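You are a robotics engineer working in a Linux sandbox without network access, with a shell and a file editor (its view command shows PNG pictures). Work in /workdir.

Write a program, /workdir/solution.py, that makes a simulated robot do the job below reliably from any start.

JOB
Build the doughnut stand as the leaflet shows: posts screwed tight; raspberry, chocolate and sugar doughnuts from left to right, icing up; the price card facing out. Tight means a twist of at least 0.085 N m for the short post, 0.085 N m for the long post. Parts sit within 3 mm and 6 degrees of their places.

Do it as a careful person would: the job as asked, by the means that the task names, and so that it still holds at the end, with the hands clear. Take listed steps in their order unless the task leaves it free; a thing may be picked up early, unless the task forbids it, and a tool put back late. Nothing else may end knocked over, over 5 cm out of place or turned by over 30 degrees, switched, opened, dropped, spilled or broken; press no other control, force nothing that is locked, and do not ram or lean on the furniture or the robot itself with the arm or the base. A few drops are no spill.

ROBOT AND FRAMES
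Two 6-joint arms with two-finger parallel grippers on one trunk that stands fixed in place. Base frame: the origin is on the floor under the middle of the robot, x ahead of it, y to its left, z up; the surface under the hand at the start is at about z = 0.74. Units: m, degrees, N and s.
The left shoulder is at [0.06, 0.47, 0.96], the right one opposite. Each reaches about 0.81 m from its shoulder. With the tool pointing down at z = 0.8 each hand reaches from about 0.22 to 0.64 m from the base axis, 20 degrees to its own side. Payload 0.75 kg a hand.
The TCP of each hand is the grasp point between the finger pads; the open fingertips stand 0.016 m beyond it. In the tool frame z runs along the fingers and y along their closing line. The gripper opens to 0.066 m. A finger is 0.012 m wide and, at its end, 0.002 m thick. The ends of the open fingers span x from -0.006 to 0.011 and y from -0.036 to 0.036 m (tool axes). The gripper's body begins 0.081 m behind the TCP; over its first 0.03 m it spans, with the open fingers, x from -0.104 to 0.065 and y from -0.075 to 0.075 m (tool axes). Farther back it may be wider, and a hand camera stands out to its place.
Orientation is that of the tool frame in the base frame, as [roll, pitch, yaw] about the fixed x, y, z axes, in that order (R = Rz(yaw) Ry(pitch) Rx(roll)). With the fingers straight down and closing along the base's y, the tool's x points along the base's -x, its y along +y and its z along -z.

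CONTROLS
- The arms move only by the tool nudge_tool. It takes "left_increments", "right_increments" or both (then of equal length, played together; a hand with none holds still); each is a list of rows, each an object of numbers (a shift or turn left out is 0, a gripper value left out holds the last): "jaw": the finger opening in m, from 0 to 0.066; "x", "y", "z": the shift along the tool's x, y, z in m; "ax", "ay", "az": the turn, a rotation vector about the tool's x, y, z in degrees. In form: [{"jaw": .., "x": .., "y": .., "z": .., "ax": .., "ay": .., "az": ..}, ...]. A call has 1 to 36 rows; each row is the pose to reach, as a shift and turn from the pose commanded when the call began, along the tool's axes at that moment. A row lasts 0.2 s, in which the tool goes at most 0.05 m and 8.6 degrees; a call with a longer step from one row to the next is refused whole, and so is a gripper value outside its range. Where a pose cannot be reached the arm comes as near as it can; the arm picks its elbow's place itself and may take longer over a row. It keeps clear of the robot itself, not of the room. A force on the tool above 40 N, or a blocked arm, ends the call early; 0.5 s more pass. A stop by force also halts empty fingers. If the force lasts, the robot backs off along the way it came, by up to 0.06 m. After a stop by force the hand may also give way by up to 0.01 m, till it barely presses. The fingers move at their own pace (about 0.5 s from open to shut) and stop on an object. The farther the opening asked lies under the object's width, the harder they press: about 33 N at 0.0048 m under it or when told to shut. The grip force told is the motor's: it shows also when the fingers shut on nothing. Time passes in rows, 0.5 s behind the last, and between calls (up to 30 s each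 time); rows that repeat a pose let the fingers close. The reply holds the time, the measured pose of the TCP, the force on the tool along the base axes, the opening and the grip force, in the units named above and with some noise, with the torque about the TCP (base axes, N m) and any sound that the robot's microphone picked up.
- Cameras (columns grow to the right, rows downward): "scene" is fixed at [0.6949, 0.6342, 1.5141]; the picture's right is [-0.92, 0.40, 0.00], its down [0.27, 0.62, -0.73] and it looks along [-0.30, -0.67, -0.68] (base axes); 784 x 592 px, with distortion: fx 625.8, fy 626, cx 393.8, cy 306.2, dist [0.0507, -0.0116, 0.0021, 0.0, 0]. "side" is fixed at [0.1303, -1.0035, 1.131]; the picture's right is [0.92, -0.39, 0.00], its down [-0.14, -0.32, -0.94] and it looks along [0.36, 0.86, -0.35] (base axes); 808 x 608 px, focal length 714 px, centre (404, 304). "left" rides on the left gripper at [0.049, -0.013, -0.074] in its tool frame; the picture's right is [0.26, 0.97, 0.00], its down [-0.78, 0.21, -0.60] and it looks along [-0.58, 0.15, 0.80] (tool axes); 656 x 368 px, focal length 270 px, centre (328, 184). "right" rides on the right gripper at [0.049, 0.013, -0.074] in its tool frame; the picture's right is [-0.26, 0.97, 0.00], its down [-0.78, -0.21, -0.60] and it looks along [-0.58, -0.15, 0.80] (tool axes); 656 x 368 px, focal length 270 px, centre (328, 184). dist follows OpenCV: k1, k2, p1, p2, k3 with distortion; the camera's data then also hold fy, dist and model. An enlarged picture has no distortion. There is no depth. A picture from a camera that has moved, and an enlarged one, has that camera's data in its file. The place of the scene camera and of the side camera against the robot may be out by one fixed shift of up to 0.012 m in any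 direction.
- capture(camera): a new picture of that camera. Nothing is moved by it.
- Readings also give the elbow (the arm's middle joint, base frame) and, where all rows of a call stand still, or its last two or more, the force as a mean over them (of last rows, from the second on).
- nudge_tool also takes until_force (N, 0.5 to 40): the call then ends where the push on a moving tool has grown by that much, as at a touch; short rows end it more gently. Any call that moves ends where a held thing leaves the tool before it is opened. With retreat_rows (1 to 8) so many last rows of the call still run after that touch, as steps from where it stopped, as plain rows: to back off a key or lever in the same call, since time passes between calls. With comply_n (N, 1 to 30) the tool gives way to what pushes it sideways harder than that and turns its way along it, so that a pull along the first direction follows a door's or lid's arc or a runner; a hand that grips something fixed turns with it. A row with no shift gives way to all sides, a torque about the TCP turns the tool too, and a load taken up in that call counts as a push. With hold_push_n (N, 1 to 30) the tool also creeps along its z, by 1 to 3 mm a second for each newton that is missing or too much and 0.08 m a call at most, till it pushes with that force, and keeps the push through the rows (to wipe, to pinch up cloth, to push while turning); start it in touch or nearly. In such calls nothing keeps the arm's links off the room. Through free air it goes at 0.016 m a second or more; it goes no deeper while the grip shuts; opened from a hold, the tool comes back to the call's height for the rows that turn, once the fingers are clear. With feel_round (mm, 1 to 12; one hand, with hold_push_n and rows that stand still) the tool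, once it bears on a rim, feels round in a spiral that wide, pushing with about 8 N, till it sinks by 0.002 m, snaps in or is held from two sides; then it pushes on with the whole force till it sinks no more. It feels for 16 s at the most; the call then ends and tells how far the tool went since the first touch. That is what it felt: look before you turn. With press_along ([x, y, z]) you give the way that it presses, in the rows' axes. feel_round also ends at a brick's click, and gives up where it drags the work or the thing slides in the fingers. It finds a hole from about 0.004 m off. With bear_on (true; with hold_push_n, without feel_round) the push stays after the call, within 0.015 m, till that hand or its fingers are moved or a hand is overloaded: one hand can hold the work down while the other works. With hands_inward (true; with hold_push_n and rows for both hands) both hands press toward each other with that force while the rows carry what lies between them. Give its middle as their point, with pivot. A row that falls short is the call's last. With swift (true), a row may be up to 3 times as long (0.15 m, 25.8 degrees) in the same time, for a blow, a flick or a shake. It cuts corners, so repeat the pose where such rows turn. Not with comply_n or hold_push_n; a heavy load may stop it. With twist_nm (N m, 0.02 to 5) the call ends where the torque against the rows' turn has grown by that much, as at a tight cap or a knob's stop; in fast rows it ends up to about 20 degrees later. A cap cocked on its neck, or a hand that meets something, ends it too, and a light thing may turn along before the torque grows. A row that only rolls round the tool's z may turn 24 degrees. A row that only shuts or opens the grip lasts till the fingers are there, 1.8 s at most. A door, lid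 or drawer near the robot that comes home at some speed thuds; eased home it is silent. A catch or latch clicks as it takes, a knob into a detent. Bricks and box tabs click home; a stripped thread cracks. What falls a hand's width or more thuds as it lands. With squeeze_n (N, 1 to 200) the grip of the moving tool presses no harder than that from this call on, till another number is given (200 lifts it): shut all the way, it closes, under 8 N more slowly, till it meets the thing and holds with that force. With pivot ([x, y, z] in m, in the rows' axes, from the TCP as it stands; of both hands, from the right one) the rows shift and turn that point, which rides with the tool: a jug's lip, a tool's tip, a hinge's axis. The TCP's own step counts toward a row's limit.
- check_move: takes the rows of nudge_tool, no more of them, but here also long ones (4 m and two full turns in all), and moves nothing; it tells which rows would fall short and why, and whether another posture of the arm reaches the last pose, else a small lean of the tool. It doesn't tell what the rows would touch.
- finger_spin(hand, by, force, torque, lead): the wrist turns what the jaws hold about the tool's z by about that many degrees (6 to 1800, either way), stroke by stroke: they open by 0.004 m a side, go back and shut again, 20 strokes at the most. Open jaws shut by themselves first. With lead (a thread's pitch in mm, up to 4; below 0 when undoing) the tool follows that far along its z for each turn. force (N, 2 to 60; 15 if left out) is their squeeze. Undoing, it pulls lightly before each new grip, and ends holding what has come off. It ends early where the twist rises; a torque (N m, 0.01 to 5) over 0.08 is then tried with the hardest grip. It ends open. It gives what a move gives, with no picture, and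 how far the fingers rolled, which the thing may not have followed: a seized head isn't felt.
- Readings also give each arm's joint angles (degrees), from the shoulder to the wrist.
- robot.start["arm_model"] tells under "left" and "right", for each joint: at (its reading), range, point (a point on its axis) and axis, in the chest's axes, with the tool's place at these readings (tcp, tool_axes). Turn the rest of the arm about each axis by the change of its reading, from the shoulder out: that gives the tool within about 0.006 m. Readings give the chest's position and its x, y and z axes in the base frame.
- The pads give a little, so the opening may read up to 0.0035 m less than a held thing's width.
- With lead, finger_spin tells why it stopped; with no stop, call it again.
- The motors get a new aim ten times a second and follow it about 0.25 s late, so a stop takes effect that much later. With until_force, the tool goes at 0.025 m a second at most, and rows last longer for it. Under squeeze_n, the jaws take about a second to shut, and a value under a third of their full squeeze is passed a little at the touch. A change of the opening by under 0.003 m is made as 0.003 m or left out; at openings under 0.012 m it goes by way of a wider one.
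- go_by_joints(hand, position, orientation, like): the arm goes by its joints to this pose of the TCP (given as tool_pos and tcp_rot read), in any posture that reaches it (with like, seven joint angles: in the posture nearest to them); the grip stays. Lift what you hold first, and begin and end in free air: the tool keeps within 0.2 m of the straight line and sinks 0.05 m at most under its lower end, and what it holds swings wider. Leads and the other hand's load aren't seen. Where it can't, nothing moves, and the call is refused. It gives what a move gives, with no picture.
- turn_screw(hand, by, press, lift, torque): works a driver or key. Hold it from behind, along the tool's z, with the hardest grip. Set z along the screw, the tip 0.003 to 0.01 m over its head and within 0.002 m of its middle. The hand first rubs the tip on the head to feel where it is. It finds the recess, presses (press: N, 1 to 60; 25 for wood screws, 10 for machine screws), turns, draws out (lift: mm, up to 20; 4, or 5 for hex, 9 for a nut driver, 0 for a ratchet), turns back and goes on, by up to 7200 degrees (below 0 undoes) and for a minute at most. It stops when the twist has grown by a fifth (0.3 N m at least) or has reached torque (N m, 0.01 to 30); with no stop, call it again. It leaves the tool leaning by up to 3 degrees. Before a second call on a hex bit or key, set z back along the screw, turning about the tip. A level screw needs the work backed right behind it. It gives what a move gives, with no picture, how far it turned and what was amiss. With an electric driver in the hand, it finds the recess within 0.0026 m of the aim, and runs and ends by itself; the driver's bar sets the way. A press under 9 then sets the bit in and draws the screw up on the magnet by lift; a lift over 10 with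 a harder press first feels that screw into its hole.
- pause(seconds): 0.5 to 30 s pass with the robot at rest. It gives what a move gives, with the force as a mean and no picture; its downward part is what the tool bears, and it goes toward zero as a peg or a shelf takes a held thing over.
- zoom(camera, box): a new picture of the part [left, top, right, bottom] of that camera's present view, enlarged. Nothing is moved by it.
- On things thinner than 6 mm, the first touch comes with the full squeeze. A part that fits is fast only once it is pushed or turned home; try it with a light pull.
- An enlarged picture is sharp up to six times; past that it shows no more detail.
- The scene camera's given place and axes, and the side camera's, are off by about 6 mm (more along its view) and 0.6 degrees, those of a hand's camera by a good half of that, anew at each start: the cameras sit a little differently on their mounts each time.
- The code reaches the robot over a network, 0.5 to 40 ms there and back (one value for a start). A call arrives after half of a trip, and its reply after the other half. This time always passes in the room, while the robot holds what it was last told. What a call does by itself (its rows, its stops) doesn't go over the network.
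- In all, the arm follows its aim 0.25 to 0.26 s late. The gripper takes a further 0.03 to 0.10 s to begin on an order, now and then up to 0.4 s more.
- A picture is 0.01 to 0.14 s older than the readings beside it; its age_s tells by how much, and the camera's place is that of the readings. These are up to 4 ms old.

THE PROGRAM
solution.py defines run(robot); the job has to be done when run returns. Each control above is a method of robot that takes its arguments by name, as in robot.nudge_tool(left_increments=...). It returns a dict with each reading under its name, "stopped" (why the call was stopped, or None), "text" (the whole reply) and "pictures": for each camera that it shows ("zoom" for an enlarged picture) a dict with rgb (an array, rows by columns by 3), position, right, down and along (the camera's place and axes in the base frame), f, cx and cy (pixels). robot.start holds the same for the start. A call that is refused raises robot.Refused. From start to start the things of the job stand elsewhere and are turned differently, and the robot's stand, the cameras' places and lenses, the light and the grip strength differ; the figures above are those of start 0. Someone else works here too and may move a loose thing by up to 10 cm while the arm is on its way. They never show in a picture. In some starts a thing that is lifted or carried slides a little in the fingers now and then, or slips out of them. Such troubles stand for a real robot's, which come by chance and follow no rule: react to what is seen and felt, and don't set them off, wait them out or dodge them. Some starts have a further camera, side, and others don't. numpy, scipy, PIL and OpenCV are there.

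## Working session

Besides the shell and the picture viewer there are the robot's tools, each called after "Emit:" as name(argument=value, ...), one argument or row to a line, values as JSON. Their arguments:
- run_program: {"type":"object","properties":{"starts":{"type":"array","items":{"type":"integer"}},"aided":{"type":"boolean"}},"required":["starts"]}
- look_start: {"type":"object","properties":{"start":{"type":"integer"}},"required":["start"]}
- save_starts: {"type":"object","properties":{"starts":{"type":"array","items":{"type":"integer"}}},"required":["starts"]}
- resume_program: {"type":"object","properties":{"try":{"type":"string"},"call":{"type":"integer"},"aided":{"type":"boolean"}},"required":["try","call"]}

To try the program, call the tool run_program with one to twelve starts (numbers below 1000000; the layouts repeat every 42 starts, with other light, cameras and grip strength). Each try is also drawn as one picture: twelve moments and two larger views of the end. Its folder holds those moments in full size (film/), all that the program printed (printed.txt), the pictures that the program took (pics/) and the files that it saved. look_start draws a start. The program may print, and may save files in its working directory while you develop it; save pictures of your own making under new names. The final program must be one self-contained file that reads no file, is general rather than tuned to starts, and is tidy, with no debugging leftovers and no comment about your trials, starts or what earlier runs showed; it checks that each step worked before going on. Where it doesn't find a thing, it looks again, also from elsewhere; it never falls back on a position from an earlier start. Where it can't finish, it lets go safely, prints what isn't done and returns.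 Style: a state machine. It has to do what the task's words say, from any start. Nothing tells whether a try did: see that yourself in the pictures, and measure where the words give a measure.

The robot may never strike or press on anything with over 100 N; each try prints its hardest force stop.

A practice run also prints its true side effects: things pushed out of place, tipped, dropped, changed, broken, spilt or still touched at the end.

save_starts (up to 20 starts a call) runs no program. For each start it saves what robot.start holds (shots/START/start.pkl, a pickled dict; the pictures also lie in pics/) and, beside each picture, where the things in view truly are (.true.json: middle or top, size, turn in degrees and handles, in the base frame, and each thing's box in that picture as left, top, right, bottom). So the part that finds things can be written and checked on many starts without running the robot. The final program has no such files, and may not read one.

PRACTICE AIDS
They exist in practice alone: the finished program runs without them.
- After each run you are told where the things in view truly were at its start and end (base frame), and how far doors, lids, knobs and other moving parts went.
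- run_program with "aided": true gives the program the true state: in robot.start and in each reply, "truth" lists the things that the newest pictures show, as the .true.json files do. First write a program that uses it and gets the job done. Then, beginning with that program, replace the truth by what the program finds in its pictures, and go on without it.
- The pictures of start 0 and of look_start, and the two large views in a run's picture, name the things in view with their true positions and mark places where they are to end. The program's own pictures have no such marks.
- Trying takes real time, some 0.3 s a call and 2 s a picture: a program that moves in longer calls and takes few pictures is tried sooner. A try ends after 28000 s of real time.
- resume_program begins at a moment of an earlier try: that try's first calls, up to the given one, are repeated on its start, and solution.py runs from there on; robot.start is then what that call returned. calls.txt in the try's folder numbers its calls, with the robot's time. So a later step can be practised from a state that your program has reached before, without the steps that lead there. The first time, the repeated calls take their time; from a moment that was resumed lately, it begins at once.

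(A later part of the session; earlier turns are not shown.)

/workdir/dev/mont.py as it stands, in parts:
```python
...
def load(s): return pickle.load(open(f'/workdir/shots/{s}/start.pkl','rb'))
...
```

View /workdir/out/a.png

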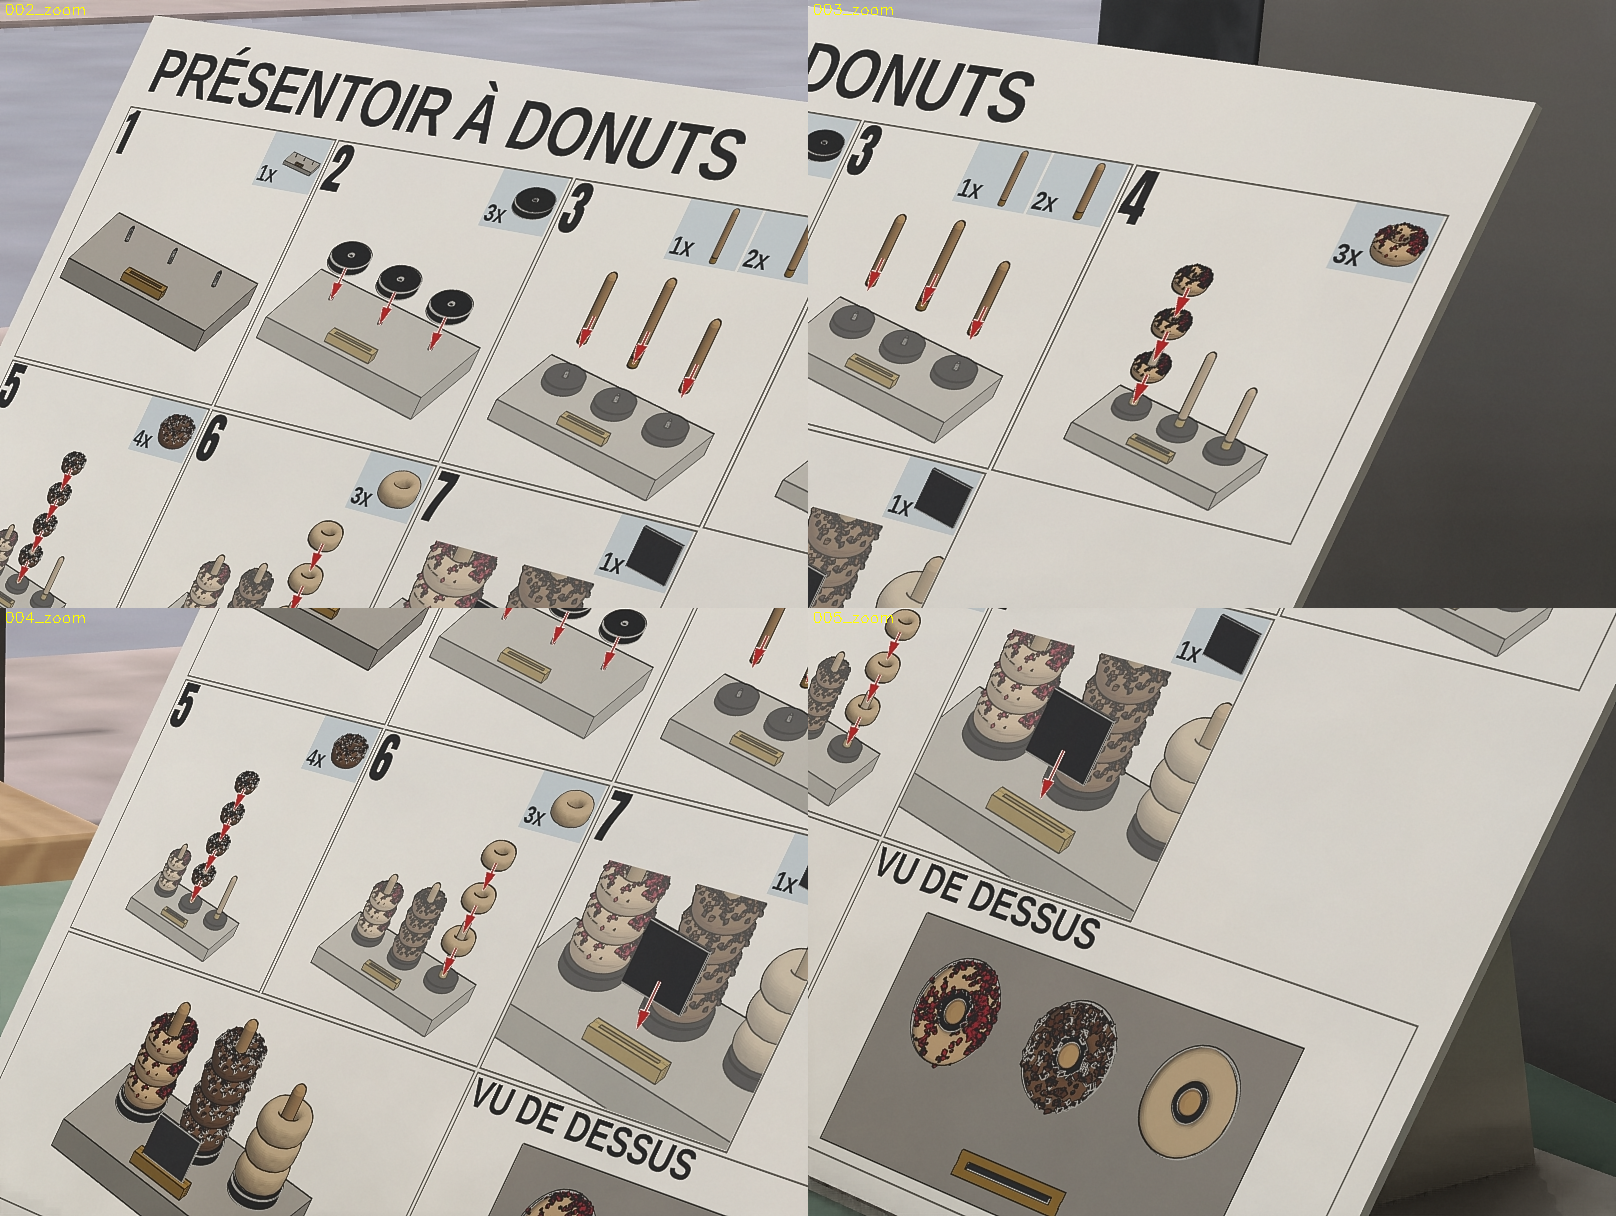

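View /workdir/out/b.png

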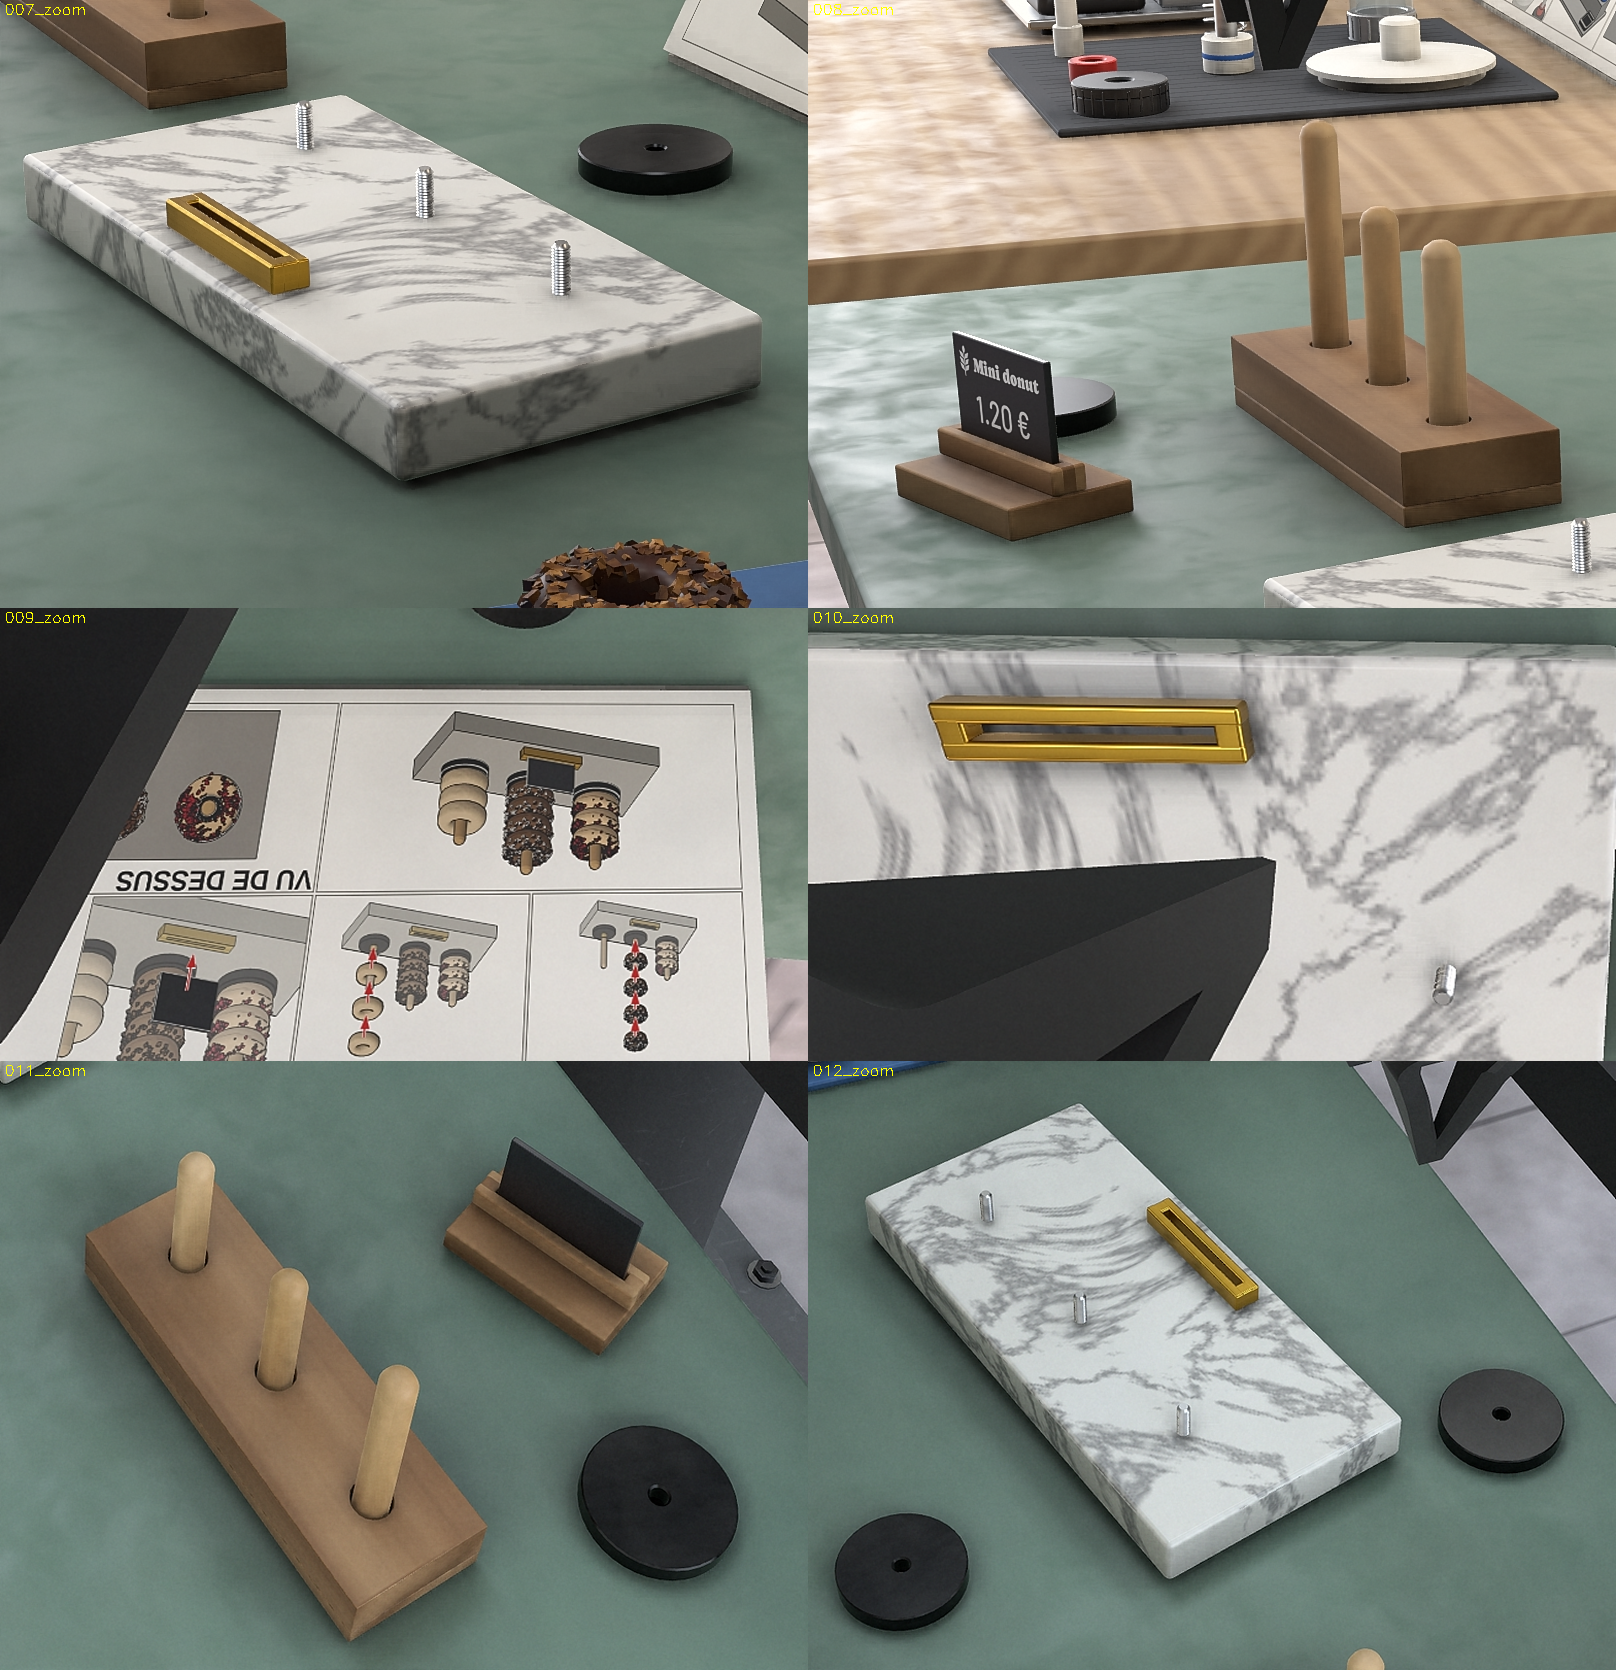

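```bash
cd /workdir && python3 - <<'EOF'
import pickle,numpy as np
T=pickle.load(open('dev/truth.pkl','rb'))
L=np.array([.06,.47]);R=np.array([.06,-.47])
for s,l in T.items():
    b=[t for t in l if 'marble' in t['name']][0]
    a=np.radians(b['yaw']);ex=np.array([np.cos(a),np.sin(a)]);ey=np.array([-ex[1],ex[0]])
    st=[np.array(b['centre'][:2])+ex*k*.085+ey*.015 for k in(-1,0,1)]
    f=lambda P,S:' '.join('%3d'%(1000*np.linalg.norm(np.array(p[:2])-S)) for p in P)
    d=[t['centre'] for t in l if 'disc' in t['name']]
    dn=sorted([t['centre'] for t in l if 'dough' in t['name']],key=lambda p:-np.linalg.norm(np.array(p[:2])-R))[:3]
    print('%2d yaw%5d'%(s,b['yaw']),'studL',f(st,L),'| studR',f(st,R),'| discL',f(d,L),'| discR',f(d,R),'| dnR',f(dn,R),'| post',f([t['centre'] for t in l if 'post' in t['name']],L),'card',f([t['centre'] for t in l if 'card' in t['name']],L))
EOF
cat > solution.py <<'EOF'
import cv2, numpy as np, pickle, time
from scipy.spatial.transform import Rotation as Rot
def show(tag,r,h='left'):
    print(tag,'t',r['t'],r[h+'_tool_pos'],r[h+'_tcp_rot'],r[h+'_force'],r[h+'_joint angles'],r['stopped'],list(r['pictures']))
def run(robot):
    r=robot.pause(seconds=0.5); print(r['text'])
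    r=robot.nudge_tool(left_increments=[{'z':-0.03}]); print(r['text']); print(list(r))
    r=robot.check_move(left_increments=[{'x':-0.5}]); print(r['text']); print({k:v for k,v in r.items() if k!='text'})
    r=robot.capture(camera='left'); print(r['text']); print(list(r))
    r=robot.go_by_joints(hand='left',position=[0.36,0.12,0.9],orientation=[180,0,180]); print(r['text'])
    show('p',robot.pause(seconds=1))
    for ax in 'xyz':
        for d in [0.001]*6+[-0.001]*8+[0.01,-0.01,0.002]:
            show(ax+str(d),robot.nudge_tool(left_increments=[{ax:d}]))
    r=robot.go_by_joints(hand='left',position=[0.36,0.12,0.9],orientation=[180,0,180]); show('g',r)
    r=robot.go_by_joints(hand='left',position=[0.361,0.12,0.9],orientation=[180,0,180]); show('g',r)
    r=robot.nudge_tool(left_increments=[{'jaw':0.0}]); print(r['text'])
    r=robot.finger_spin(hand='left',by=360,force=15,lead=1.0); print(r['text'])
EOF
```

```text
 0 yaw  -79 studL 576 652 730 | studR 618 564 518 | discL 279 673 467 | discR 872 717 579 | dnR 605 511 455 | post 424 card 315
 1 yaw   23 studL 572 601 640 | studR 610 684 761 | discL 565 422 431 | discR 1123 874 1055 | dnR 692 622 610 | post 586 card 320
 2 yaw   82 studL 777 719 667 | studR 567 627 693 | discL 476 436 362 | discR 617 854 935 | dnR 547 532 458 | post 605 card 325
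 3 yaw   -5 studL 599 654 714 | studR 537 585 642 | discL 510 416 628 | discR 643 634 741 | dnR 542 500 453 | post 455 card 306
 4 yaw   -8 studL 413 478 549 | studR 665 692 727 | discL 281 480 404 | discR 1028 858 1132 | dnR 614 580 537 | post 620 card 367
 5 yaw  -59 studL 460 543 626 | studR 709 669 639 | discL 454 351 639 | discR 1072 1026 833 | dnR 681 638 598 | post 554 card 334
 6 yaw  -98 studL 565 607 656 | studR 786 713 643 | discL 590 358 439 | discR 977 1047 690 | dnR 575 572 537 | post 489 card 352
 7 yaw  -18 studL 511 580 652 | studR 579 601 633 | discL 380 598 464 | discR 1042 1061 722 | dnR 554 534 478 | post 441 card 322
 8 yaw    1 studL 600 649 705 | studR 545 601 663 | discL 454 586 486 | discR 671 745 538 | dnR 673 544 512 | post 553 card 323
 9 yaw   33 studL 588 594 612 | studR 548 628 709 | discL 465 360 410 | discR 1054 766 918 | dnR 601 565 494 | post 506 card 439
10 yaw   33 studL 588 597 619 | studR 572 652 734 | discL 309 497 418 | discR 1020 1080 777 | dnR 643 542 504 | post 527 card 326
11 yaw   18 studL 580 616 660 | studR 609 680 754 | discL 583 406 497 | discR 938 833 552 | dnR 706 535 479 | post 486 card 369
12 yaw   93 studL 665 597 534 | studR 575 635 701 | discL 488 820 654 | discR 617 714 996 | dnR 635 627 536 | post 527 card 386
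13 yaw  -75 studL 427 504 584 | studR 687 624 567 | discL 397 351 698 | discR 851 955 771 | dnR 722 644 553 | post 584 card 254
14 yaw  -80 studL 566 631 700 | studR 747 691 643 | discL 658 414 676 | discR 985 909 840 | dnR 647 610 592 | post 557 card 351
15 yaw  162 studL 744 672 603 | studR 625 582 548 | discL 484 488 412 | discR 678 1063 653 | dnR 598 584 521 | post 546 card 349
16 yaw -160 studL 708 673 648 | studR 692 613 537 | discL 495 427 387 | discR 756 902 726 | dnR 583 580 504 | post 589 card 296
17 yaw  -81 studL 495 564 638 | studR 700 637 580 | discL 427 539 648 | discR 910 1095 730 | dnR 584 576 478 | post 559 card 288
18 yaw   93 studL 724 664 610 | studR 674 728 788 | discL 296 477 605 | discR 978 591 596 | dnR 561 553 514 | post 496 card 272
19 yaw   40 studL 691 685 689 | studR 511 596 681 | discL 451 513 448 | discR 615 519 809 | dnR 570 547 454 | post 611 card 340
20 yaw  -90 studL 577 632 694 | studR 741 676 615 | discL 475 570 752 | discR 940 543 710 | dnR 663 577 541 | post 602 card 477
21 yaw   47 studL 563 545 539 | studR 536 619 703 | discL 302 602 647 | discR 978 910 819 | dnR 612 568 484 | post 450 card 301
22 yaw  -76 studL 463 537 614 | studR 705 645 591 | discL 435 246 637 | discR 829 977 813 | dnR 596 573 504 | post 572 card 287
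23 yaw  177 studL 710 644 582 | studR 734 677 625 | discL 325 459 704 | discR 911 810 531 | dnR 703 683 527 | post 578 card 390
24 yaw  116 studL 610 527 443 | studR 557 599 649 | discL 405 615 664 | discR 1035 784 1028 | dnR 587 552 522 | post 427 card 328
25 yaw  143 studL 642 559 478 | studR 602 600 610 | discL 382 713 335 | discR 900 793 744 | dnR 609 532 498 | post 571 card 280
26 yaw   -5 studL 466 531 600 | studR 662 699 743 | discL 570 449 447 | discR 1224 1154 816 | dnR 660 635 630 | post 578 card 387
27 yaw   83 studL 663 599 542 | studR 517 588 662 | discL 511 715 671 | discR 839 994 750 | dnR 624 569 541 | post 602 card 443
28 yaw   -7 studL 567 638 712 | studR 695 741 793 | discL 537 420 424 | discR 1122 1032 749 | dnR 662 622 550 | post 554 card 455
29 yaw  -84 studL 522 579 643 | studR 788 724 666 | discL 636 356 349 | discR 927 775 1006 | dnR 651 625 575 | post 479 card 315
30 yaw -175 studL 753 703 660 | studR 655 585 519 | discL 350 467 462 | discR 1010 731 619 | dnR 593 590 536 | post 556 card 299
31 yaw  -55 studL 594 678 762 | studR 673 655 648 | discL 400 430 263 | discR 798 659 865 | dnR 662 513 459 | post 517 card 331
```

Emit:
run_program(
  starts=[0],
)

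```text
start 0: the program ran to its end; ended at 46 s after 61 calls; force stops 0; side effects: none; picture: runs/004_start0/film.png
truly, at the start (base frame, m): marble stand base middle [0.43, -0.06, 0.762], turned -79.0 degrees; price card middle [0.292, 0.256, 0.775], turned -67.0 degrees; slate disc middle [0.318, 0.363, 0.744], turned -24.0 degrees; mini raspberry doughnut middle [0.407, -0.419, 0.756], turned 86.0 degrees; mini raspberry doughnut middle [0.653, -0.346, 0.75], turned 78.0 degrees; mini raspberry doughnut middle [0.283, -0.552, 0.754], turned -113.0 degrees; slate disc middle [0.572, 0.033, 0.744], turned 9.0 degrees; mini chocolate doughnut middle [0.322, -0.436, 0.756], turned 80.0 degrees; mini chocolate doughnut middle [0.497, -0.34, 0.756], turned -6.0 degrees; mini chocolate doughnut middle [0.486, -0.509, 0.756], turned 61.0 degrees; mini chocolate doughnut middle [0.412, -0.334, 0.756], turned 128.0 degrees; slate disc middle [0.289, 0.062, 0.744], turned -77.0 degrees; mini sugar doughnut middle [0.401, -0.503, 0.756], turned -165.0 degrees; mini sugar doughnut middle [0.57, -0.515, 0.756], turned -98.0 degrees; mini sugar doughnut middle [0.491, -0.424, 0.756], turned -31.0 degrees; short post middle [0.433, 0.268, 0.79], turned -83.0 degrees
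truly, at the end (base frame, m): marble stand base middle [0.43, -0.06, 0.762], turned -79.0 degrees; price card middle [0.292, 0.256, 0.775], turned -67.0 degrees; slate disc middle [0.318, 0.363, 0.744], turned -24.0 degrees; mini raspberry doughnut middle [0.407, -0.419, 0.756], turned 86.0 degrees; mini raspberry doughnut middle [0.653, -0.346, 0.75], turned 78.0 degrees; mini raspberry doughnut middle [0.283, -0.552, 0.754], turned -113.0 degrees; slate disc middle [0.572, 0.033, 0.744], turned 9.0 degrees; mini chocolate doughnut middle [0.322, -0.436, 0.756], turned 80.0 degrees; mini chocolate doughnut middle [0.497, -0.34, 0.756], turned -6.0 degrees; mini chocolate doughnut middle [0.486, -0.509, 0.756], turned 61.0 degrees; mini chocolate doughnut middle [0.412, -0.334, 0.756], turned 128.0 degrees; slate disc middle [0.289, 0.062, 0.744], turned -77.0 degrees; mini sugar doughnut middle [0.401, -0.503, 0.756], turned -165.0 degrees; mini sugar doughnut middle [0.57, -0.515, 0.756], turned -98.0 degrees; mini sugar doughnut middle [0.491, -0.424, 0.756], turned -31.0 degrees; short post middle [0.433, 0.268, 0.79], turned -83.0 degrees
78, 0.1246, 0.8902] [178.7, -1.1, 180.0] [-1.4, 1.5, -0.8] [49.2, 25.9, 0.0, 86.5, 0.1, 69.3, 49.2] None []
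z-0.001 t 39.1 [0.3576, 0.1248, 0.8903] [178.7, -1.2, 180.0] [-1.5, 1.3, -0.1] [49.2, 25.9, 0.0, 86.5, 0.1, 69.4, 49.2] None []
z0.01 t 39.8 [0.3602, 0.1215, 0.8884] [179.5, -0.5, -180.0] [0.9, -0.9, 1.7] [49.2, 26.1, 0.0, 86.5, 0.1, 68.2, 49.2] None []
z-0.01 t 40.5 [0.3573, 0.1251, 0.8883] [178.5, -1.3, -180.0] [-0.7, 0.8, -0.7] [49.2, 26.1, 0.0, 86.5, 0.1, 69.4, 49.2] None []
z0.002 t 41.2 [0.3574, 0.1249, 0.8884] [178.5, -1.3, -180.0] [-0.6, 0.3, -0.7] [49.2, 26.1, 0.0, 86.5, 0.1, 69.4, 49.2] None []
g t 42.0 [0.3574, 0.1248, 0.8885] [178.5, -1.3, -180.0] [-0.8, -0.8, -1.0] [49.2, 26.1, 0.0, 86.5, 0.1, 69.4, 49.2] None []
g t 42.7 [0.3575, 0.1247, 0.8886] [178.6, -1.3, 180.0] [-1.5, 2.0, 0.0] [49.2, 26.1, 0.0, 86.5, 0.1, 69.4, 49.2] None []
t: 43.8
left_tool_pos: [0.3588, 0.1243, 0.8887]
left_tcp_rot: [178.7, -0.9, -180.0]
left_force: [0.7, 1.2, 0.1]
left_mean force: [-1.39, 1.39, -0.25]
left_torque: [0.04, 0.05, -0.05]
left_opening: 0.0
left_grip_force: 24.1
left_joint angles: [49.2, 26.1, 0.0, 86.5, -0.2, 69.1, 49.2]
left_elbow: [0.181, 0.33, 1.203]
right_tool_pos: [0.3707, -0.3635, 1.008]
right_tcp_rot: [-179.8, -1.1, -179.9]
right_force: [-0.2, 1.0, 1.2]
right_mean force: [-0.23, -0.05, -0.29]
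right_torque: [-0.02, -0.04, 0.0]
right_opening: 0.066
right_grip_force: 0.0
right_joint angles: [18.8, -4.2, 0.0, 104.9, 0.2, 80.4, 18.6]
right_elbow: [0.0961, -0.4581, 1.2639]
left joints allow a turn about the tool's z of: [220.0, -120.0]
chest position: [-0.0001, 0.0, 0.9599]
chest axes: [[1.0, 0.0, 0.0], [0.0, 1.0, 0.0], [0.0, 0.0, 1.0]]
t: 45.8
left_tool_pos: [0.3589, 0.124, 0.8888]
left_tcp_rot: [178.7, -0.9, -180.0]
left_force: [0.8, -0.4, -1.7]
left_mean force: [-0.09, 0.43, -0.05]
left_torque: [0.03, 0.08, -0.03]
left_opening: 0.0
left_grip_force: 23.9
left_joint angles: [49.3, 26.1, 0.0, 86.4, -0.2, 69.1, 49.2]
left_elbow: [0.181, 0.33, 1.203]
right_tool_pos: [0.3707, -0.3635, 1.008]
right_tcp_rot: [-179.8, -1.1, -179.9]
right_force: [-0.6, -0.2, -0.1]
right_mean force: [-0.13, 0.06, -0.09]
right_torque: [0.03, -0.02, -0.06]
right_opening: 0.066
right_grip_force: 0.0
right_joint angles: [18.8, -4.2, 0.0, 104.9, 0.2, 80.4, 18.6]
right_elbow: [0.0961, -0.4581, 1.2639]
chest position: [-0.0001, 0.0, 0.9599]
chest axes: [[1.0, 0.0, 0.0], [0.0, 1.0, 0.0], [0.0, 0.0, 1.0]]
fingers rolled: 0.0
strokes: 0
stopped: the jaws are shut, and hold nothing
```

```bash
cd /workdir; d=$(ls -d runs/* | tail -1); cat $d/printed.txt | grep -v '^right_\|^chest' | cut -c1-400; ls $d/pics | wc -l
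```

```text
t: 1.1
left_tool_pos: [0.3507, 0.0397, 0.9553]
left_tcp_rot: [179.1, -0.6, 179.7]
left_force: [1.7, -3.0, 1.2]
left_mean force: [2.04, -2.98, 1.33]
left_torque: [0.07, 0.02, 0.03]
left_opening: 0.066
left_grip_force: 0.0
left_joint angles: [55.9, 35.7, 0.0, 56.9, 0.1, 88.5, 55.6]
left_elbow: [0.1849, 0.2848, 1.1687]
t: 1.8
left_tool_pos: [0.3495, 0.0418, 0.9825]
left_tcp_rot: [178.6, -1.0, 179.7]
left_force: [-2.4, 3.7, -1.0]
left_torque: [-0.01, -0.02, 0.03]
left_opening: 0.066
left_grip_force: 0.0
left_joint angles: [55.9, 35.7, 0.0, 51.8, 0.1, 94.3, 55.6]
left_elbow: [0.1849, 0.2848, 1.1687]
left joints allow a turn about the tool's z of: [230.0, -120.0]
['stopped', 'text', 't', 'left_tool_pos', 'left_tcp_rot', 'left_force', 'left_torque', 'left_opening', 'left_grip_force', 'left_joint angles', 'left_elbow', 'right_tool_pos', 'right_tcp_rot', 'right_force', 'right_torque', 'right_opening', 'right_grip_force', 'right_joint angles', 'right_elbow', "left joints allow a turn about the tool's z of", 'chest position', 'chest axes', 'pictures']
left hand would fall short: row 1 (row 1: the arm is stretched; short by 0.436 m and 0.0 degrees; no clear posture reaches the last pose from here)
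{'stopped': None, 'left hand would fall short': 'row 1 (row 1: the arm is stretched; short by 0.436 m and 0.0 degrees; no clear posture reaches the last pose from here)', 'pictures': {}}
taken
['stopped', 'text', 'taken', 'pictures']
t: 3.2
left_tool_pos: [0.356, 0.1206, 0.8847]
left_tcp_rot: [178.6, -1.2, 180.0]
left_force: [2.5, -4.5, -0.2]
left_torque: [0.01, 0.04, 0.05]
left_opening: 0.066
left_grip_force: 0.0
left_joint angles: [49.7, 26.7, 0.0, 86.2, 0.1, 69.0, 49.6]
left_elbow: [0.182, 0.3261, 1.2011]
p t 4.7 [0.3559, 0.1209, 0.8848] [178.6, -1.2, 180.0] [2.8, -3.5, -1.1] [49.7, 26.7, 0.0, 86.3, 0.1, 68.9, 49.6] None []
x0.001 t 5.4 [0.3559, 0.121, 0.8848] [178.7, -1.2, 180.0] [3.4, -4.8, -0.7] [49.7, 26.6, 0.0, 86.3, 0.1, 68.9, 49.6] None []
x0.001 t 6.1 [0.3555, 0.1211, 0.8851] [178.7, -1.2, 180.0] [2.7, -3.9, 0.7] [49.7, 26.5, 0.0, 86.5, 0.1, 68.8, 49.6] None []
x0.001 t 6.8 [0.3554, 0.1212, 0.8852] [178.7, -1.2, 180.0] [3.6, -4.3, -1.2] [49.7, 26.5, 0.0, 86.5, 0.1, 68.8, 49.6] None []
x0.001 t 7.5 [0.3549, 0.1223, 0.8857] [178.7, -1.1, 180.0] [3.5, -3.5, -1.2] [49.7, 26.2, 0.0, 86.9, 0.1, 68.7, 49.6] None []
x0.001 t 8.2 [0.3545, 0.1227, 0.8852] [178.7, -1.1, 180.0] [3.3, -4.3, -1.6] [49.7, 26.1, 0.0, 87.1, 0.1, 68.6, 49.6] None []
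x0.001 t 8.9 [0.3536, 0.1234, 0.8857] [178.7, -1.2, 180.0] [3.7, -3.7, -0.5] [49.7, 25.9, 0.0, 87.3, 0.1, 68.5, 49.6] None []
x-0.001 t 9.7 [0.3535, 0.1235, 0.8857] [178.7, -1.2, 180.0] [2.8, -1.4, -1.5] [49.7, 25.9, 0.0, 87.4, 0.1, 68.5, 49.6] None []
x-0.001 t 10.4 [0.3535, 0.1235, 0.8857] [178.7, -1.1, 180.0] [2.0, -1.7, -0.5] [49.7, 25.9, 0.0, 87.4, 0.1, 68.5, 49.6] None []
x-0.001 t 11.1 [0.3535, 0.1235, 0.8858] [178.7, -1.1, 180.0] [-0.3, -1.3, -2.3] [49.7, 25.9, 0.0, 87.4, 0.1, 68.5, 49.6] None []
x-0.001 t 11.8 [0.3534, 0.1236, 0.886] [178.7, -1.2, 180.0] [-1.7, 1.1, -1.6] [49.7, 25.9, 0.0, 87.3, 0.1, 68.6, 49.6] None []
x-0.001 t 12.5 [0.3534, 0.1237, 0.8861] [178.6, -1.2, 180.0] [-2.0, 1.4, -0.5] [49.7, 25.9, 0.0, 87.3, 0.1, 68.6, 49.6] None []
x-0.001 t 13.2 [0.3541, 0.1227, 0.8874] [178.7, -1.1, 180.0] [-1.8, 2.4, -0.5] [49.7, 25.9, 0.0, 87.1, 0.1, 68.8, 49.6] None []
x-0.001 t 13.9 [0.3549, 0.1226, 0.888] [178.8, -1.0, 179.9] [-2.3, 2.7, -0.3] [49.7, 25.9, 0.0, 86.9, 0.1, 68.8, 49.5] None []
x-0.001 t 14.7 [0.3559, 0.1222, 0.8895] [178.9, -0.9, 179.9] [-3.1, 2.2, -0.2] [49.6, 25.9, 0.0, 86.6, 0.1, 68.9, 49.5] None []
x0.01 t 15.4 [0.3531, 0.1245, 0.8848] [178.7, -1.2, -179.9] [4.4, -3.4, -0.4] [49.7, 25.8, 0.0, 87.7, 0.1, 68.3, 49.6] None []
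x-0.01 t 16.1 [0.3554, 0.1227, 0.8891] [178.9, -0.9, 179.9] [-2.7, 3.1, -0.7] [49.6, 25.8, 0.0, 86.9, 0.1, 68.8, 49.4] None []
x0.002 t 16.8 [0.3561, 0.1229, 0.8895] [179.0, -0.9, 180.0] [-1.1, 0.6, -0.1] [49.5, 25.8, 0.0, 86.8, 0.1, 68.9, 49.4] None []
y0.001 t 17.5 [0.3563, 0.1227, 0.8895] [179.0, -0.9, 180.0] [-0.3, -0.4, -0.7] [49.5, 25.8, 0.0, 86.8, 0.1, 68.8, 49.4] None []
y0.001 t 18.4 [0.3566, 0.1225, 0.8895] [179.1, -0.8, 180.0] [1.0, -1.2, -0.6] [49.5, 25.8, 0.0, 86.8, 0.1, 68.7, 49.4] None []
y0.001 t 19.1 [0.3562, 0.1231, 0.8895] [178.9, -0.9, -180.0] [1.2, -1.0, -0.7] [49.5, 25.8, 0.0, 86.8, 0.1, 68.9, 49.4] None []
y0.001 t 19.9 [0.3567, 0.1238, 0.8894] [178.9, -0.9, -180.0] [1.2, -2.3, -0.7] [49.4, 25.8, 0.0, 86.8, 0.1, 68.9, 49.3] None []
y0.001 t 20.6 [0.3563, 0.1241, 0.889] [178.9, -1.0, 179.9] [2.0, -2.7, -0.1] [49.4, 25.8, 0.0, 86.9, 0.1, 68.9, 49.2] None []
y0.001 t 21.3 [0.3561, 0.1265, 0.8872] [178.6, -1.2, 179.9] [2.4, -3.2, -0.8] [49.2, 25.8, 0.0, 87.3, 0.1, 68.8, 49.1] None []
y-0.001 t 22.0 [0.3562, 0.1266, 0.8872] [178.6, -1.2, -180.0] [2.0, -3.5, -1.1] [49.2, 25.7, 0.0, 87.3, 0.1, 68.8, 49.1] None []
y-0.001 t 22.7 [0.3562, 0.1266, 0.8873] [178.6, -1.2, -180.0] [-0.1, -0.7, -0.9] [49.2, 25.7, 0.0, 87.3, 0.1, 68.8, 49.1] None []
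y-0.001 t 23.4 [0.3561, 0.1268, 0.8874] [178.6, -1.2, -180.0] [-0.9, 0.8, -1.0] [49.2, 25.7, 0.0, 87.3, 0.1, 68.9, 49.1] None []
y-0.001 t 24.1 [0.3565, 0.1266, 0.888] [178.6, -1.3, 180.0] [-1.2, 1.3, -0.7] [49.2, 25.7, 0.0, 87.2, 0.1, 69.0, 49.1] None []
y-0.001 t 24.9 [0.3567, 0.126, 0.8885] [178.7, -1.2, -180.0] [-2.4, 3.7, -1.0] [49.2, 25.7, 0.0, 87.0, 0.1, 69.1, 49.1] None []
y-0.001 t 25.6 [0.3573, 0.1254, 0.8897] [178.8, -1.1, -180.0] [-2.7, 2.8, -0.3] [49.2, 25.7, 0.0, 86.8, 0.1, 69.1, 49.1] None []
y-0.001 t 26.3 [0.3584, 0.124, 0.8915] [179.0, -0.9, 180.0] [-3.5, 2.9, 0.7] [49.2, 25.7, 0.0, 86.4, 0.1, 69.3, 49.1] None []
y-0.001 t 27.0 [0.3588, 0.1235, 0.8913] [178.9, -0.9, -180.0] [-3.0, 3.9, 0.5] [49.2, 25.9, 0.0, 86.2, 0.1, 69.3, 49.1] None []
y0.01 t 27.7 [0.3559, 0.1278, 0.8846] [178.5, -1.3, 179.9] [3.3, -5.0, -0.7] [49.1, 25.9, 0.0, 87.6, 0.1, 68.6, 49.0] None []
y-0.01 t 28.4 [0.3586, 0.1244, 0.891] [178.9, -1.0, 180.0] [-2.0, 4.0, -0.4] [49.2, 25.8, 0.0, 86.4, 0.1, 69.2, 49.1] None []
y0.002 t 29.1 [0.3589, 0.124, 0.8914] [179.0, -0.9, 180.0] [0.1, -0.2, 0.6] [49.2, 25.8, 0.0, 86.3, 0.1, 69.3, 49.1] None []
z0.001 t 29.8 [0.359, 0.1239, 0.8914] [179.0, -0.9, 180.0] [-0.1, 0.0, -0.1] [49.2, 25.8, 0.0, 86.3, 0.1, 69.2, 49.1] None []
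z0.001 t 30.6 [0.3592, 0.1234, 0.8912] [179.1, -0.8, 180.0] [0.2, 0.5, 0.0] [49.2, 25.8, 0.0, 86.3, 0.1, 69.1, 49.1] None []
z0.001 t 31.3 [0.3596, 0.1227, 0.8911] [179.3, -0.7, -180.0] [0.3, -0.4, 0.1] [49.2, 25.8, 0.0, 86.4, 0.1, 68.8, 49.1] None []
z0.001 t 32.0 [0.3599, 0.1223, 0.891] [179.4, -0.6, -180.0] [0.6, 0.9, 0.4] [49.2, 25.9, 0.0, 86.4, 0.1, 68.7, 49.1] None []
z0.001 t 32.7 [0.3599, 0.1222, 0.8903] [179.5, -0.5, -180.0] [0.1, -0.7, 1.5] [49.2, 25.9, 0.0, 86.5, 0.1, 68.5, 49.1] None []
z0.001 t 33.4 [0.3599, 0.1222, 0.8901] [179.5, -0.5, -180.0] [1.3, -0.3, 1.2] [49.2, 25.9, 0.0, 86.5, 0.1, 68.4, 49.1] None []
z-0.001 t 34.1 [0.3599, 0.1222, 0.89] [179.5, -0.5, -180.0] [0.6, 0.9, 1.6] [49.2, 25.9, 0.0, 86.5, 0.1, 68.4, 49.1] None []
z-0.001 t 34.8 [0.3597, 0.1224, 0.8899] [179.4, -0.6, -180.0] [-0.2, 0.7, 0.7] [49.2, 25.9, 0.0, 86.5, 0.1, 68.5, 49.1] None []
z-0.001 t 35.5 [0.3594, 0.1227, 0.8898] [179.3, -0.6, -180.0] [0.7, 0.7, -0.3] [49.2, 25.9, 0.0, 86.5, 0.1, 68.6, 49.1] None []
z-0.001 t 36.3 [0.359, 0.1234, 0.89] [179.1, -0.8, 180.0] [-0.5, 0.5, 0.1] [49.2, 25.9, 0.0, 86.5, 0.1, 68.8, 49.1] None []
z-0.001 t 37.0 [0.3583, 0.1238, 0.89] [179.0, -0.9, 180.0] [-1.2, 3.2, -0.4] [49.2, 25.9, 0.0, 86.5, 0.1, 69.0, 49.2] None []
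z-0.001 t 37.7 [0.3582, 0.124, 0.89] [178.9, -1.0, -180.0] [0.0, 0.9, -1.1] [49.2, 25.9, 0.0, 86.5, 0.1, 69.1, 49.2] None []
z-0.001 t 38.4 [0.3578, 0.1246, 0.8902] [178.7, -1.1, 180.0] [-1.4, 1.5, -0.8] [49.2, 25.9, 0.0, 86.5, 0.1, 69.3, 49.2] None []
z-0.001 t 39.1 [0.3576, 0.1248, 0.8903] [178.7, -1.2, 180.0] [-1.5, 1.3, -0.1] [49.2, 25.9, 0.0, 86.5, 0.1, 69.4, 49.2] None []
z0.01 t 39.8 [0.3602, 0.1215, 0.8884] [179.5, -0.5, -180.0] [0.9, -0.9, 1.7] [49.2, 26.1, 0.0, 86.5, 0.1, 68.2, 49.2] None []
z-0.01 t 40.5 [0.3573, 0.1251, 0.8883] [178.5, -1.3, -180.0] [-0.7, 0.8, -0.7] [49.2, 26.1, 0.0, 86.5, 0.1, 69.4, 49.2] None []
z0.002 t 41.2 [0.3574, 0.1249, 0.8884] [178.5, -1.3, -180.0] [-0.6, 0.3, -0.7] [49.2, 26.1, 0.0, 86.5, 0.1, 69.4, 49.2] None []
g t 42.0 [0.3574, 0.1248, 0.8885] [178.5, -1.3, -180.0] [-0.8, -0.8, -1.0] [49.2, 26.1, 0.0, 86.5, 0.1, 69.4, 49.2] None []
g t 42.7 [0.3575, 0.1247, 0.8886] [178.6, -1.3, 180.0] [-1.5, 2.0, 0.0] [49.2, 26.1, 0.0, 86.5, 0.1, 69.4, 49.2] None []
t: 43.8
left_tool_pos: [0.3588, 0.1243, 0.8887]
left_tcp_rot: [178.7, -0.9, -180.0]
left_force: [0.7, 1.2, 0.1]
left_mean force: [-1.39, 1.39, -0.25]
left_torque: [0.04, 0.05, -0.05]
left_opening: 0.0
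left_grip_force: 24.1
left_joint angles: [49.2, 26.1, 0.0, 86.5, -0.2, 69.1, 49.2]
left_elbow: [0.181, 0.33, 1.203]
left joints allow a turn about the tool's z of: [220.0, -120.0]
t: 45.8
left_tool_pos: [0.3589, 0.124, 0.8888]
left_tcp_rot: [178.7, -0.9, -180.0]
left_force: [0.8, -0.4, -1.7]
left_mean force: [-0.09, 0.43, -0.05]
left_torque: [0.03, 0.08, -0.03]
left_opening: 0.0
left_grip_force: 23.9
left_joint angles: [49.3, 26.1, 0.0, 86.4, -0.2, 69.1, 49.2]
left_elbow: [0.181, 0.33, 1.203]
fingers rolled: 0.0
strokes: 0
stopped: the jaws are shut, and hold nothing
10
```

```bash
cd /workdir && cat > dev/kin.py <<'EOF'
import numpy as np, cv2
from scipy.spatial.transform import Rotation as Rot
SIDE={'left':-1.0,'right':1.0}
SHOULDER={'left':np.array([0.06,0.47,0.96]),'right':np.array([0.06,-0.47,0.96])}
UPPER=np.array([0.06,0.0,0.3]); FORE=0.3; HAND=0.1998
def rz(a):
    c,s=np.cos(np.radians(a)),np.sin(np.radians(a)); return np.array([[c,-s,0],[s,c,0],[0,0,1.]])
def ry(a):
    c,s=np.cos(np.radians(a)),np.sin(np.radians(a)); return np.array([[c,0,s],[0,1.,0],[-s,0,c]])
def rx(a):
    c,s=np.cos(np.radians(a)),np.sin(np.radians(a)); return np.array([[1.,0,0],[0,c,-s],[0,s,c]])
def pose(R,p):
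    T=np.eye(4);T[:3,:3]=R;T[:3,3]=p;return T
def inv(T): return pose(T[:3,:3].T,-T[:3,:3].T@T[:3,3])
def chain(h,q):
    s=SIDE[h];R0=rz(s*q[0]);R1=R0@ry(q[1]);e=SHOULDER[h]+R1@UPPER
    R2=R1@ry(q[2]);w=e+R2[:,2]*FORE;R3=R2@rz(s*q[3]);R4=R3@ry(q[4]);R=R4@rz(s*q[5])
    return pose(R,w+R[:,2]*HAND),e,w,[(SHOULDER[h],s*R0[:,2]),(SHOULDER[h],R0[:,1]),(e,R0[:,1]),(w,s*R2[:,2]),(w,R3[:,1]),(w,s*R[:,2])]
def fk(h,q): return chain(h,q)[0]
def ik(h,T):
    s=SIDE[h];d=T[:3,3]-T[:3,2]*HAND-SHOULDER[h];az=np.degrees(np.arctan2(d[1],d[0]))
    r=np.hypot(d[0],d[1]);D=np.linalg.norm(d);U=np.linalg.norm(UPPER)
    if D>U+FORE-1e-4: return None
    a=np.degrees(np.arccos((U*U+D*D-FORE**2)/(2*U*D)));b=np.degrees(np.arccos((FORE**2+D*D-U*U)/(2*FORE*D)))
    p=np.degrees(np.arctan2(r,d[2]));q1=p-a-np.degrees(np.arctan2(UPPER[0],UPPER[2]));q2=p+b-q1
    M=(rz(az)@ry(q1+q2)).T@T[:3,:3]
    return np.array([s*az,q1,q2,s*np.degrees(np.arctan2(M[1,2],M[0,2])),np.degrees(np.arccos(np.clip(M[2,2],-1,1))),s*np.degrees(np.arctan2(M[2,1],-M[2,0]))])
def read_pose(r,h): return pose(Rot.from_euler('xyz',r[h+'_tcp_rot'],degrees=True).as_matrix(),r[h+'_tool_pos'])
def read_q(r,h):
    q0=np.delete(np.array(r[h+'_joint angles'],float),2);T0=read_pose(r,h)
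    T,e,w,ax=chain(h,q0);k=np.pi/180
    Jp=np.array([np.cross(a,T[:3,3]-p) for p,a in ax]).T*k
    Je=np.array([np.cross(a,e-p)*(i<2) for i,(p,a) in enumerate(ax)]).T*k
    Jr=np.array([a for p,a in ax]).T
    A=np.vstack([np.eye(6)/.04,Jr/.04,Jp/.00006,Je/.00006])
    b=np.r_[np.zeros(6),Rot.from_matrix(T0[:3,:3]@T[:3,:3].T).as_rotvec(degrees=True)/.04,(T0[:3,3]-T[:3,3])/.00006,(np.array(r[h+'_elbow'])-e)/.00006]
    return q0+np.linalg.lstsq(A,b,rcond=None)[0]
def down(h,p,tilt=0,roll=0):
    d=np.array(p)-SHOULDER[h];az=np.degrees(np.arctan2(d[1],d[0]))
    return pose(rz(az)@ry(180-tilt)@rz(roll),p)
class A:
    def __init__(s,robot,h,log):
        s.robot,s.h,s.log=robot,h,log;s.r=robot.start;s.sync(read_q(robot.start,h))
    def rec(s,r,tag):
        s.r=r;s.q=read_q(r,s.h);s.log.append(dict(h=s.h,tag=tag,cmd=s.cmd.copy(),q=s.q,r={k:v for k,v in r.items() if k not in('pictures','text')}))
    def sync(s,q):
        T=fk(s.h,q);s.cmd=np.array(q)
        s.rec(s.robot.go_by_joints(hand=s.h,position=list(map(float,T[:3,3])),orientation=list(map(float,Rot.from_matrix(T[:3,:3]).as_euler('xyz',degrees=True)))),'sync')
    def rows(s,qs,jaw=None,tag='rows',**kw):
        T0=inv(fk(s.h,s.cmd));rows=[]
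        for q in qs:
            D=T0@fk(s.h,q);v=Rot.from_matrix(D[:3,:3]).as_rotvec(degrees=True)
            rows.append(dict(zip(['x','y','z','ax','ay','az'],map(float,np.r_[D[:3,3],v]))))
            if jaw is not None: rows[-1]['jaw']=jaw
        r=s.robot.nudge_tool(**{s.h+'_increments':rows},**kw);s.cmd=np.array(qs[-1]);s.rec(r,tag)
        if r['stopped']: print('stopped',r['stopped'])
        return r
    def goq(s,q,hold=1,step=.04,**kw):
        D=inv(fk(s.h,s.cmd))@fk(s.h,q)
        n=int(max(np.linalg.norm(D[:3,3])/step,Rot.from_matrix(D[:3,:3]).magnitude()*57.3/7,np.abs(q-s.cmd).max()/7))+1
        qs=[s.cmd+(q-s.cmd)*(i+1)/n for i in range(n)]+[q]*hold
        for i in range(0,len(qs),36): r=s.rows(qs[i:i+36],**kw)
        return r
    def go(s,T,**kw): return s.goq(ik(s.h,T),**kw)
    def shot(s,cam=None,box=None,tag='shot'):
        cam=cam or s.h
        r=s.robot.capture(camera=cam) if box is None else s.robot.zoom(camera=cam,box=[int(b) for b in box])
        p=list(r['pictures'].values())[0]
        s.log.append(dict(h=s.h,tag=tag,cam=cam,pic=p,cmd=s.cmd.copy(),q=s.q,jaw=s.r[s.h+'_opening']));return p
EOF
cat > dev/e1.py <<'EOF'
import pickle
def run(robot):
    log=[]
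    arms={h:A(robot,h,log) for h in('left','right')}
    L,R=arms['left'],arms['right']
    for a in (L,R): a.go(down(a.h,[0.33,-SIDE[a.h]*0.42,1.0]))
    b=[t for t in robot.start['truth'] if 'marble' in t['name']][0]; c=np.array(b['centre'])
    rng=np.random.default_rng(0)
    for a in (L,R):
        sg=-SIDE[a.h]
        for P,tilt in (([0.35,sg*0.2,0.92],0),([0.40,0.0,0.9],0),([0.42,-sg*0.06,0.9],30)):
            q=ik(a.h,down(a.h,P,tilt));a.goq(q)
            for d in [.5,1,1.5,2,2.5,2,1,0,-.5,-1,-1.5,-2,-2.5,-1,0,2,0]:
                a.goq(q+d*np.array([1,-1,-1,1,1,1]),hold=0,tag='hyst')
        n=0
        while n<16:
            P=np.array([c[0]-0.02,c[1],0.92])+rng.uniform(-1,1,3)*[0.1,0.12,0.06]+[0,sg*0.05,0];tilt=rng.choice([0,0,0,15,30]);roll=rng.uniform(-120,120) if tilt<10 else rng.uniform(-20,20)
            T=down(a.h,P,tilt,roll);q=ik(a.h,T)
            if q is None or q[2]<25: continue
            C=T@np.array([0.049,0,-0.074,1]);v=T[:3,:3]@np.array([-0.4,0,0.92]);hit=C[:3]+v*(0.766-C[2])/v[2]
            if np.linalg.norm(hit[:2]-c[:2])>0.07: continue
            n+=1;a.goq(q,hold=2);a.shot(tag='cal')
            if n in(3,9):
                for j in range(6):
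                    for d in(2.5,-2.5):
                        dq=np.eye(6)[j]*d;a.rows([q+dq,q+dq,q,q],tag='play');a.shot(tag='play')
        a.go(down(a.h,[0.33,sg*0.42,1.0]))
    pickle.dump(log,open('log.pkl','wb'))
EOF
cat dev/kin.py dev/e1.py > solution.py
```

```text
(no output)
```

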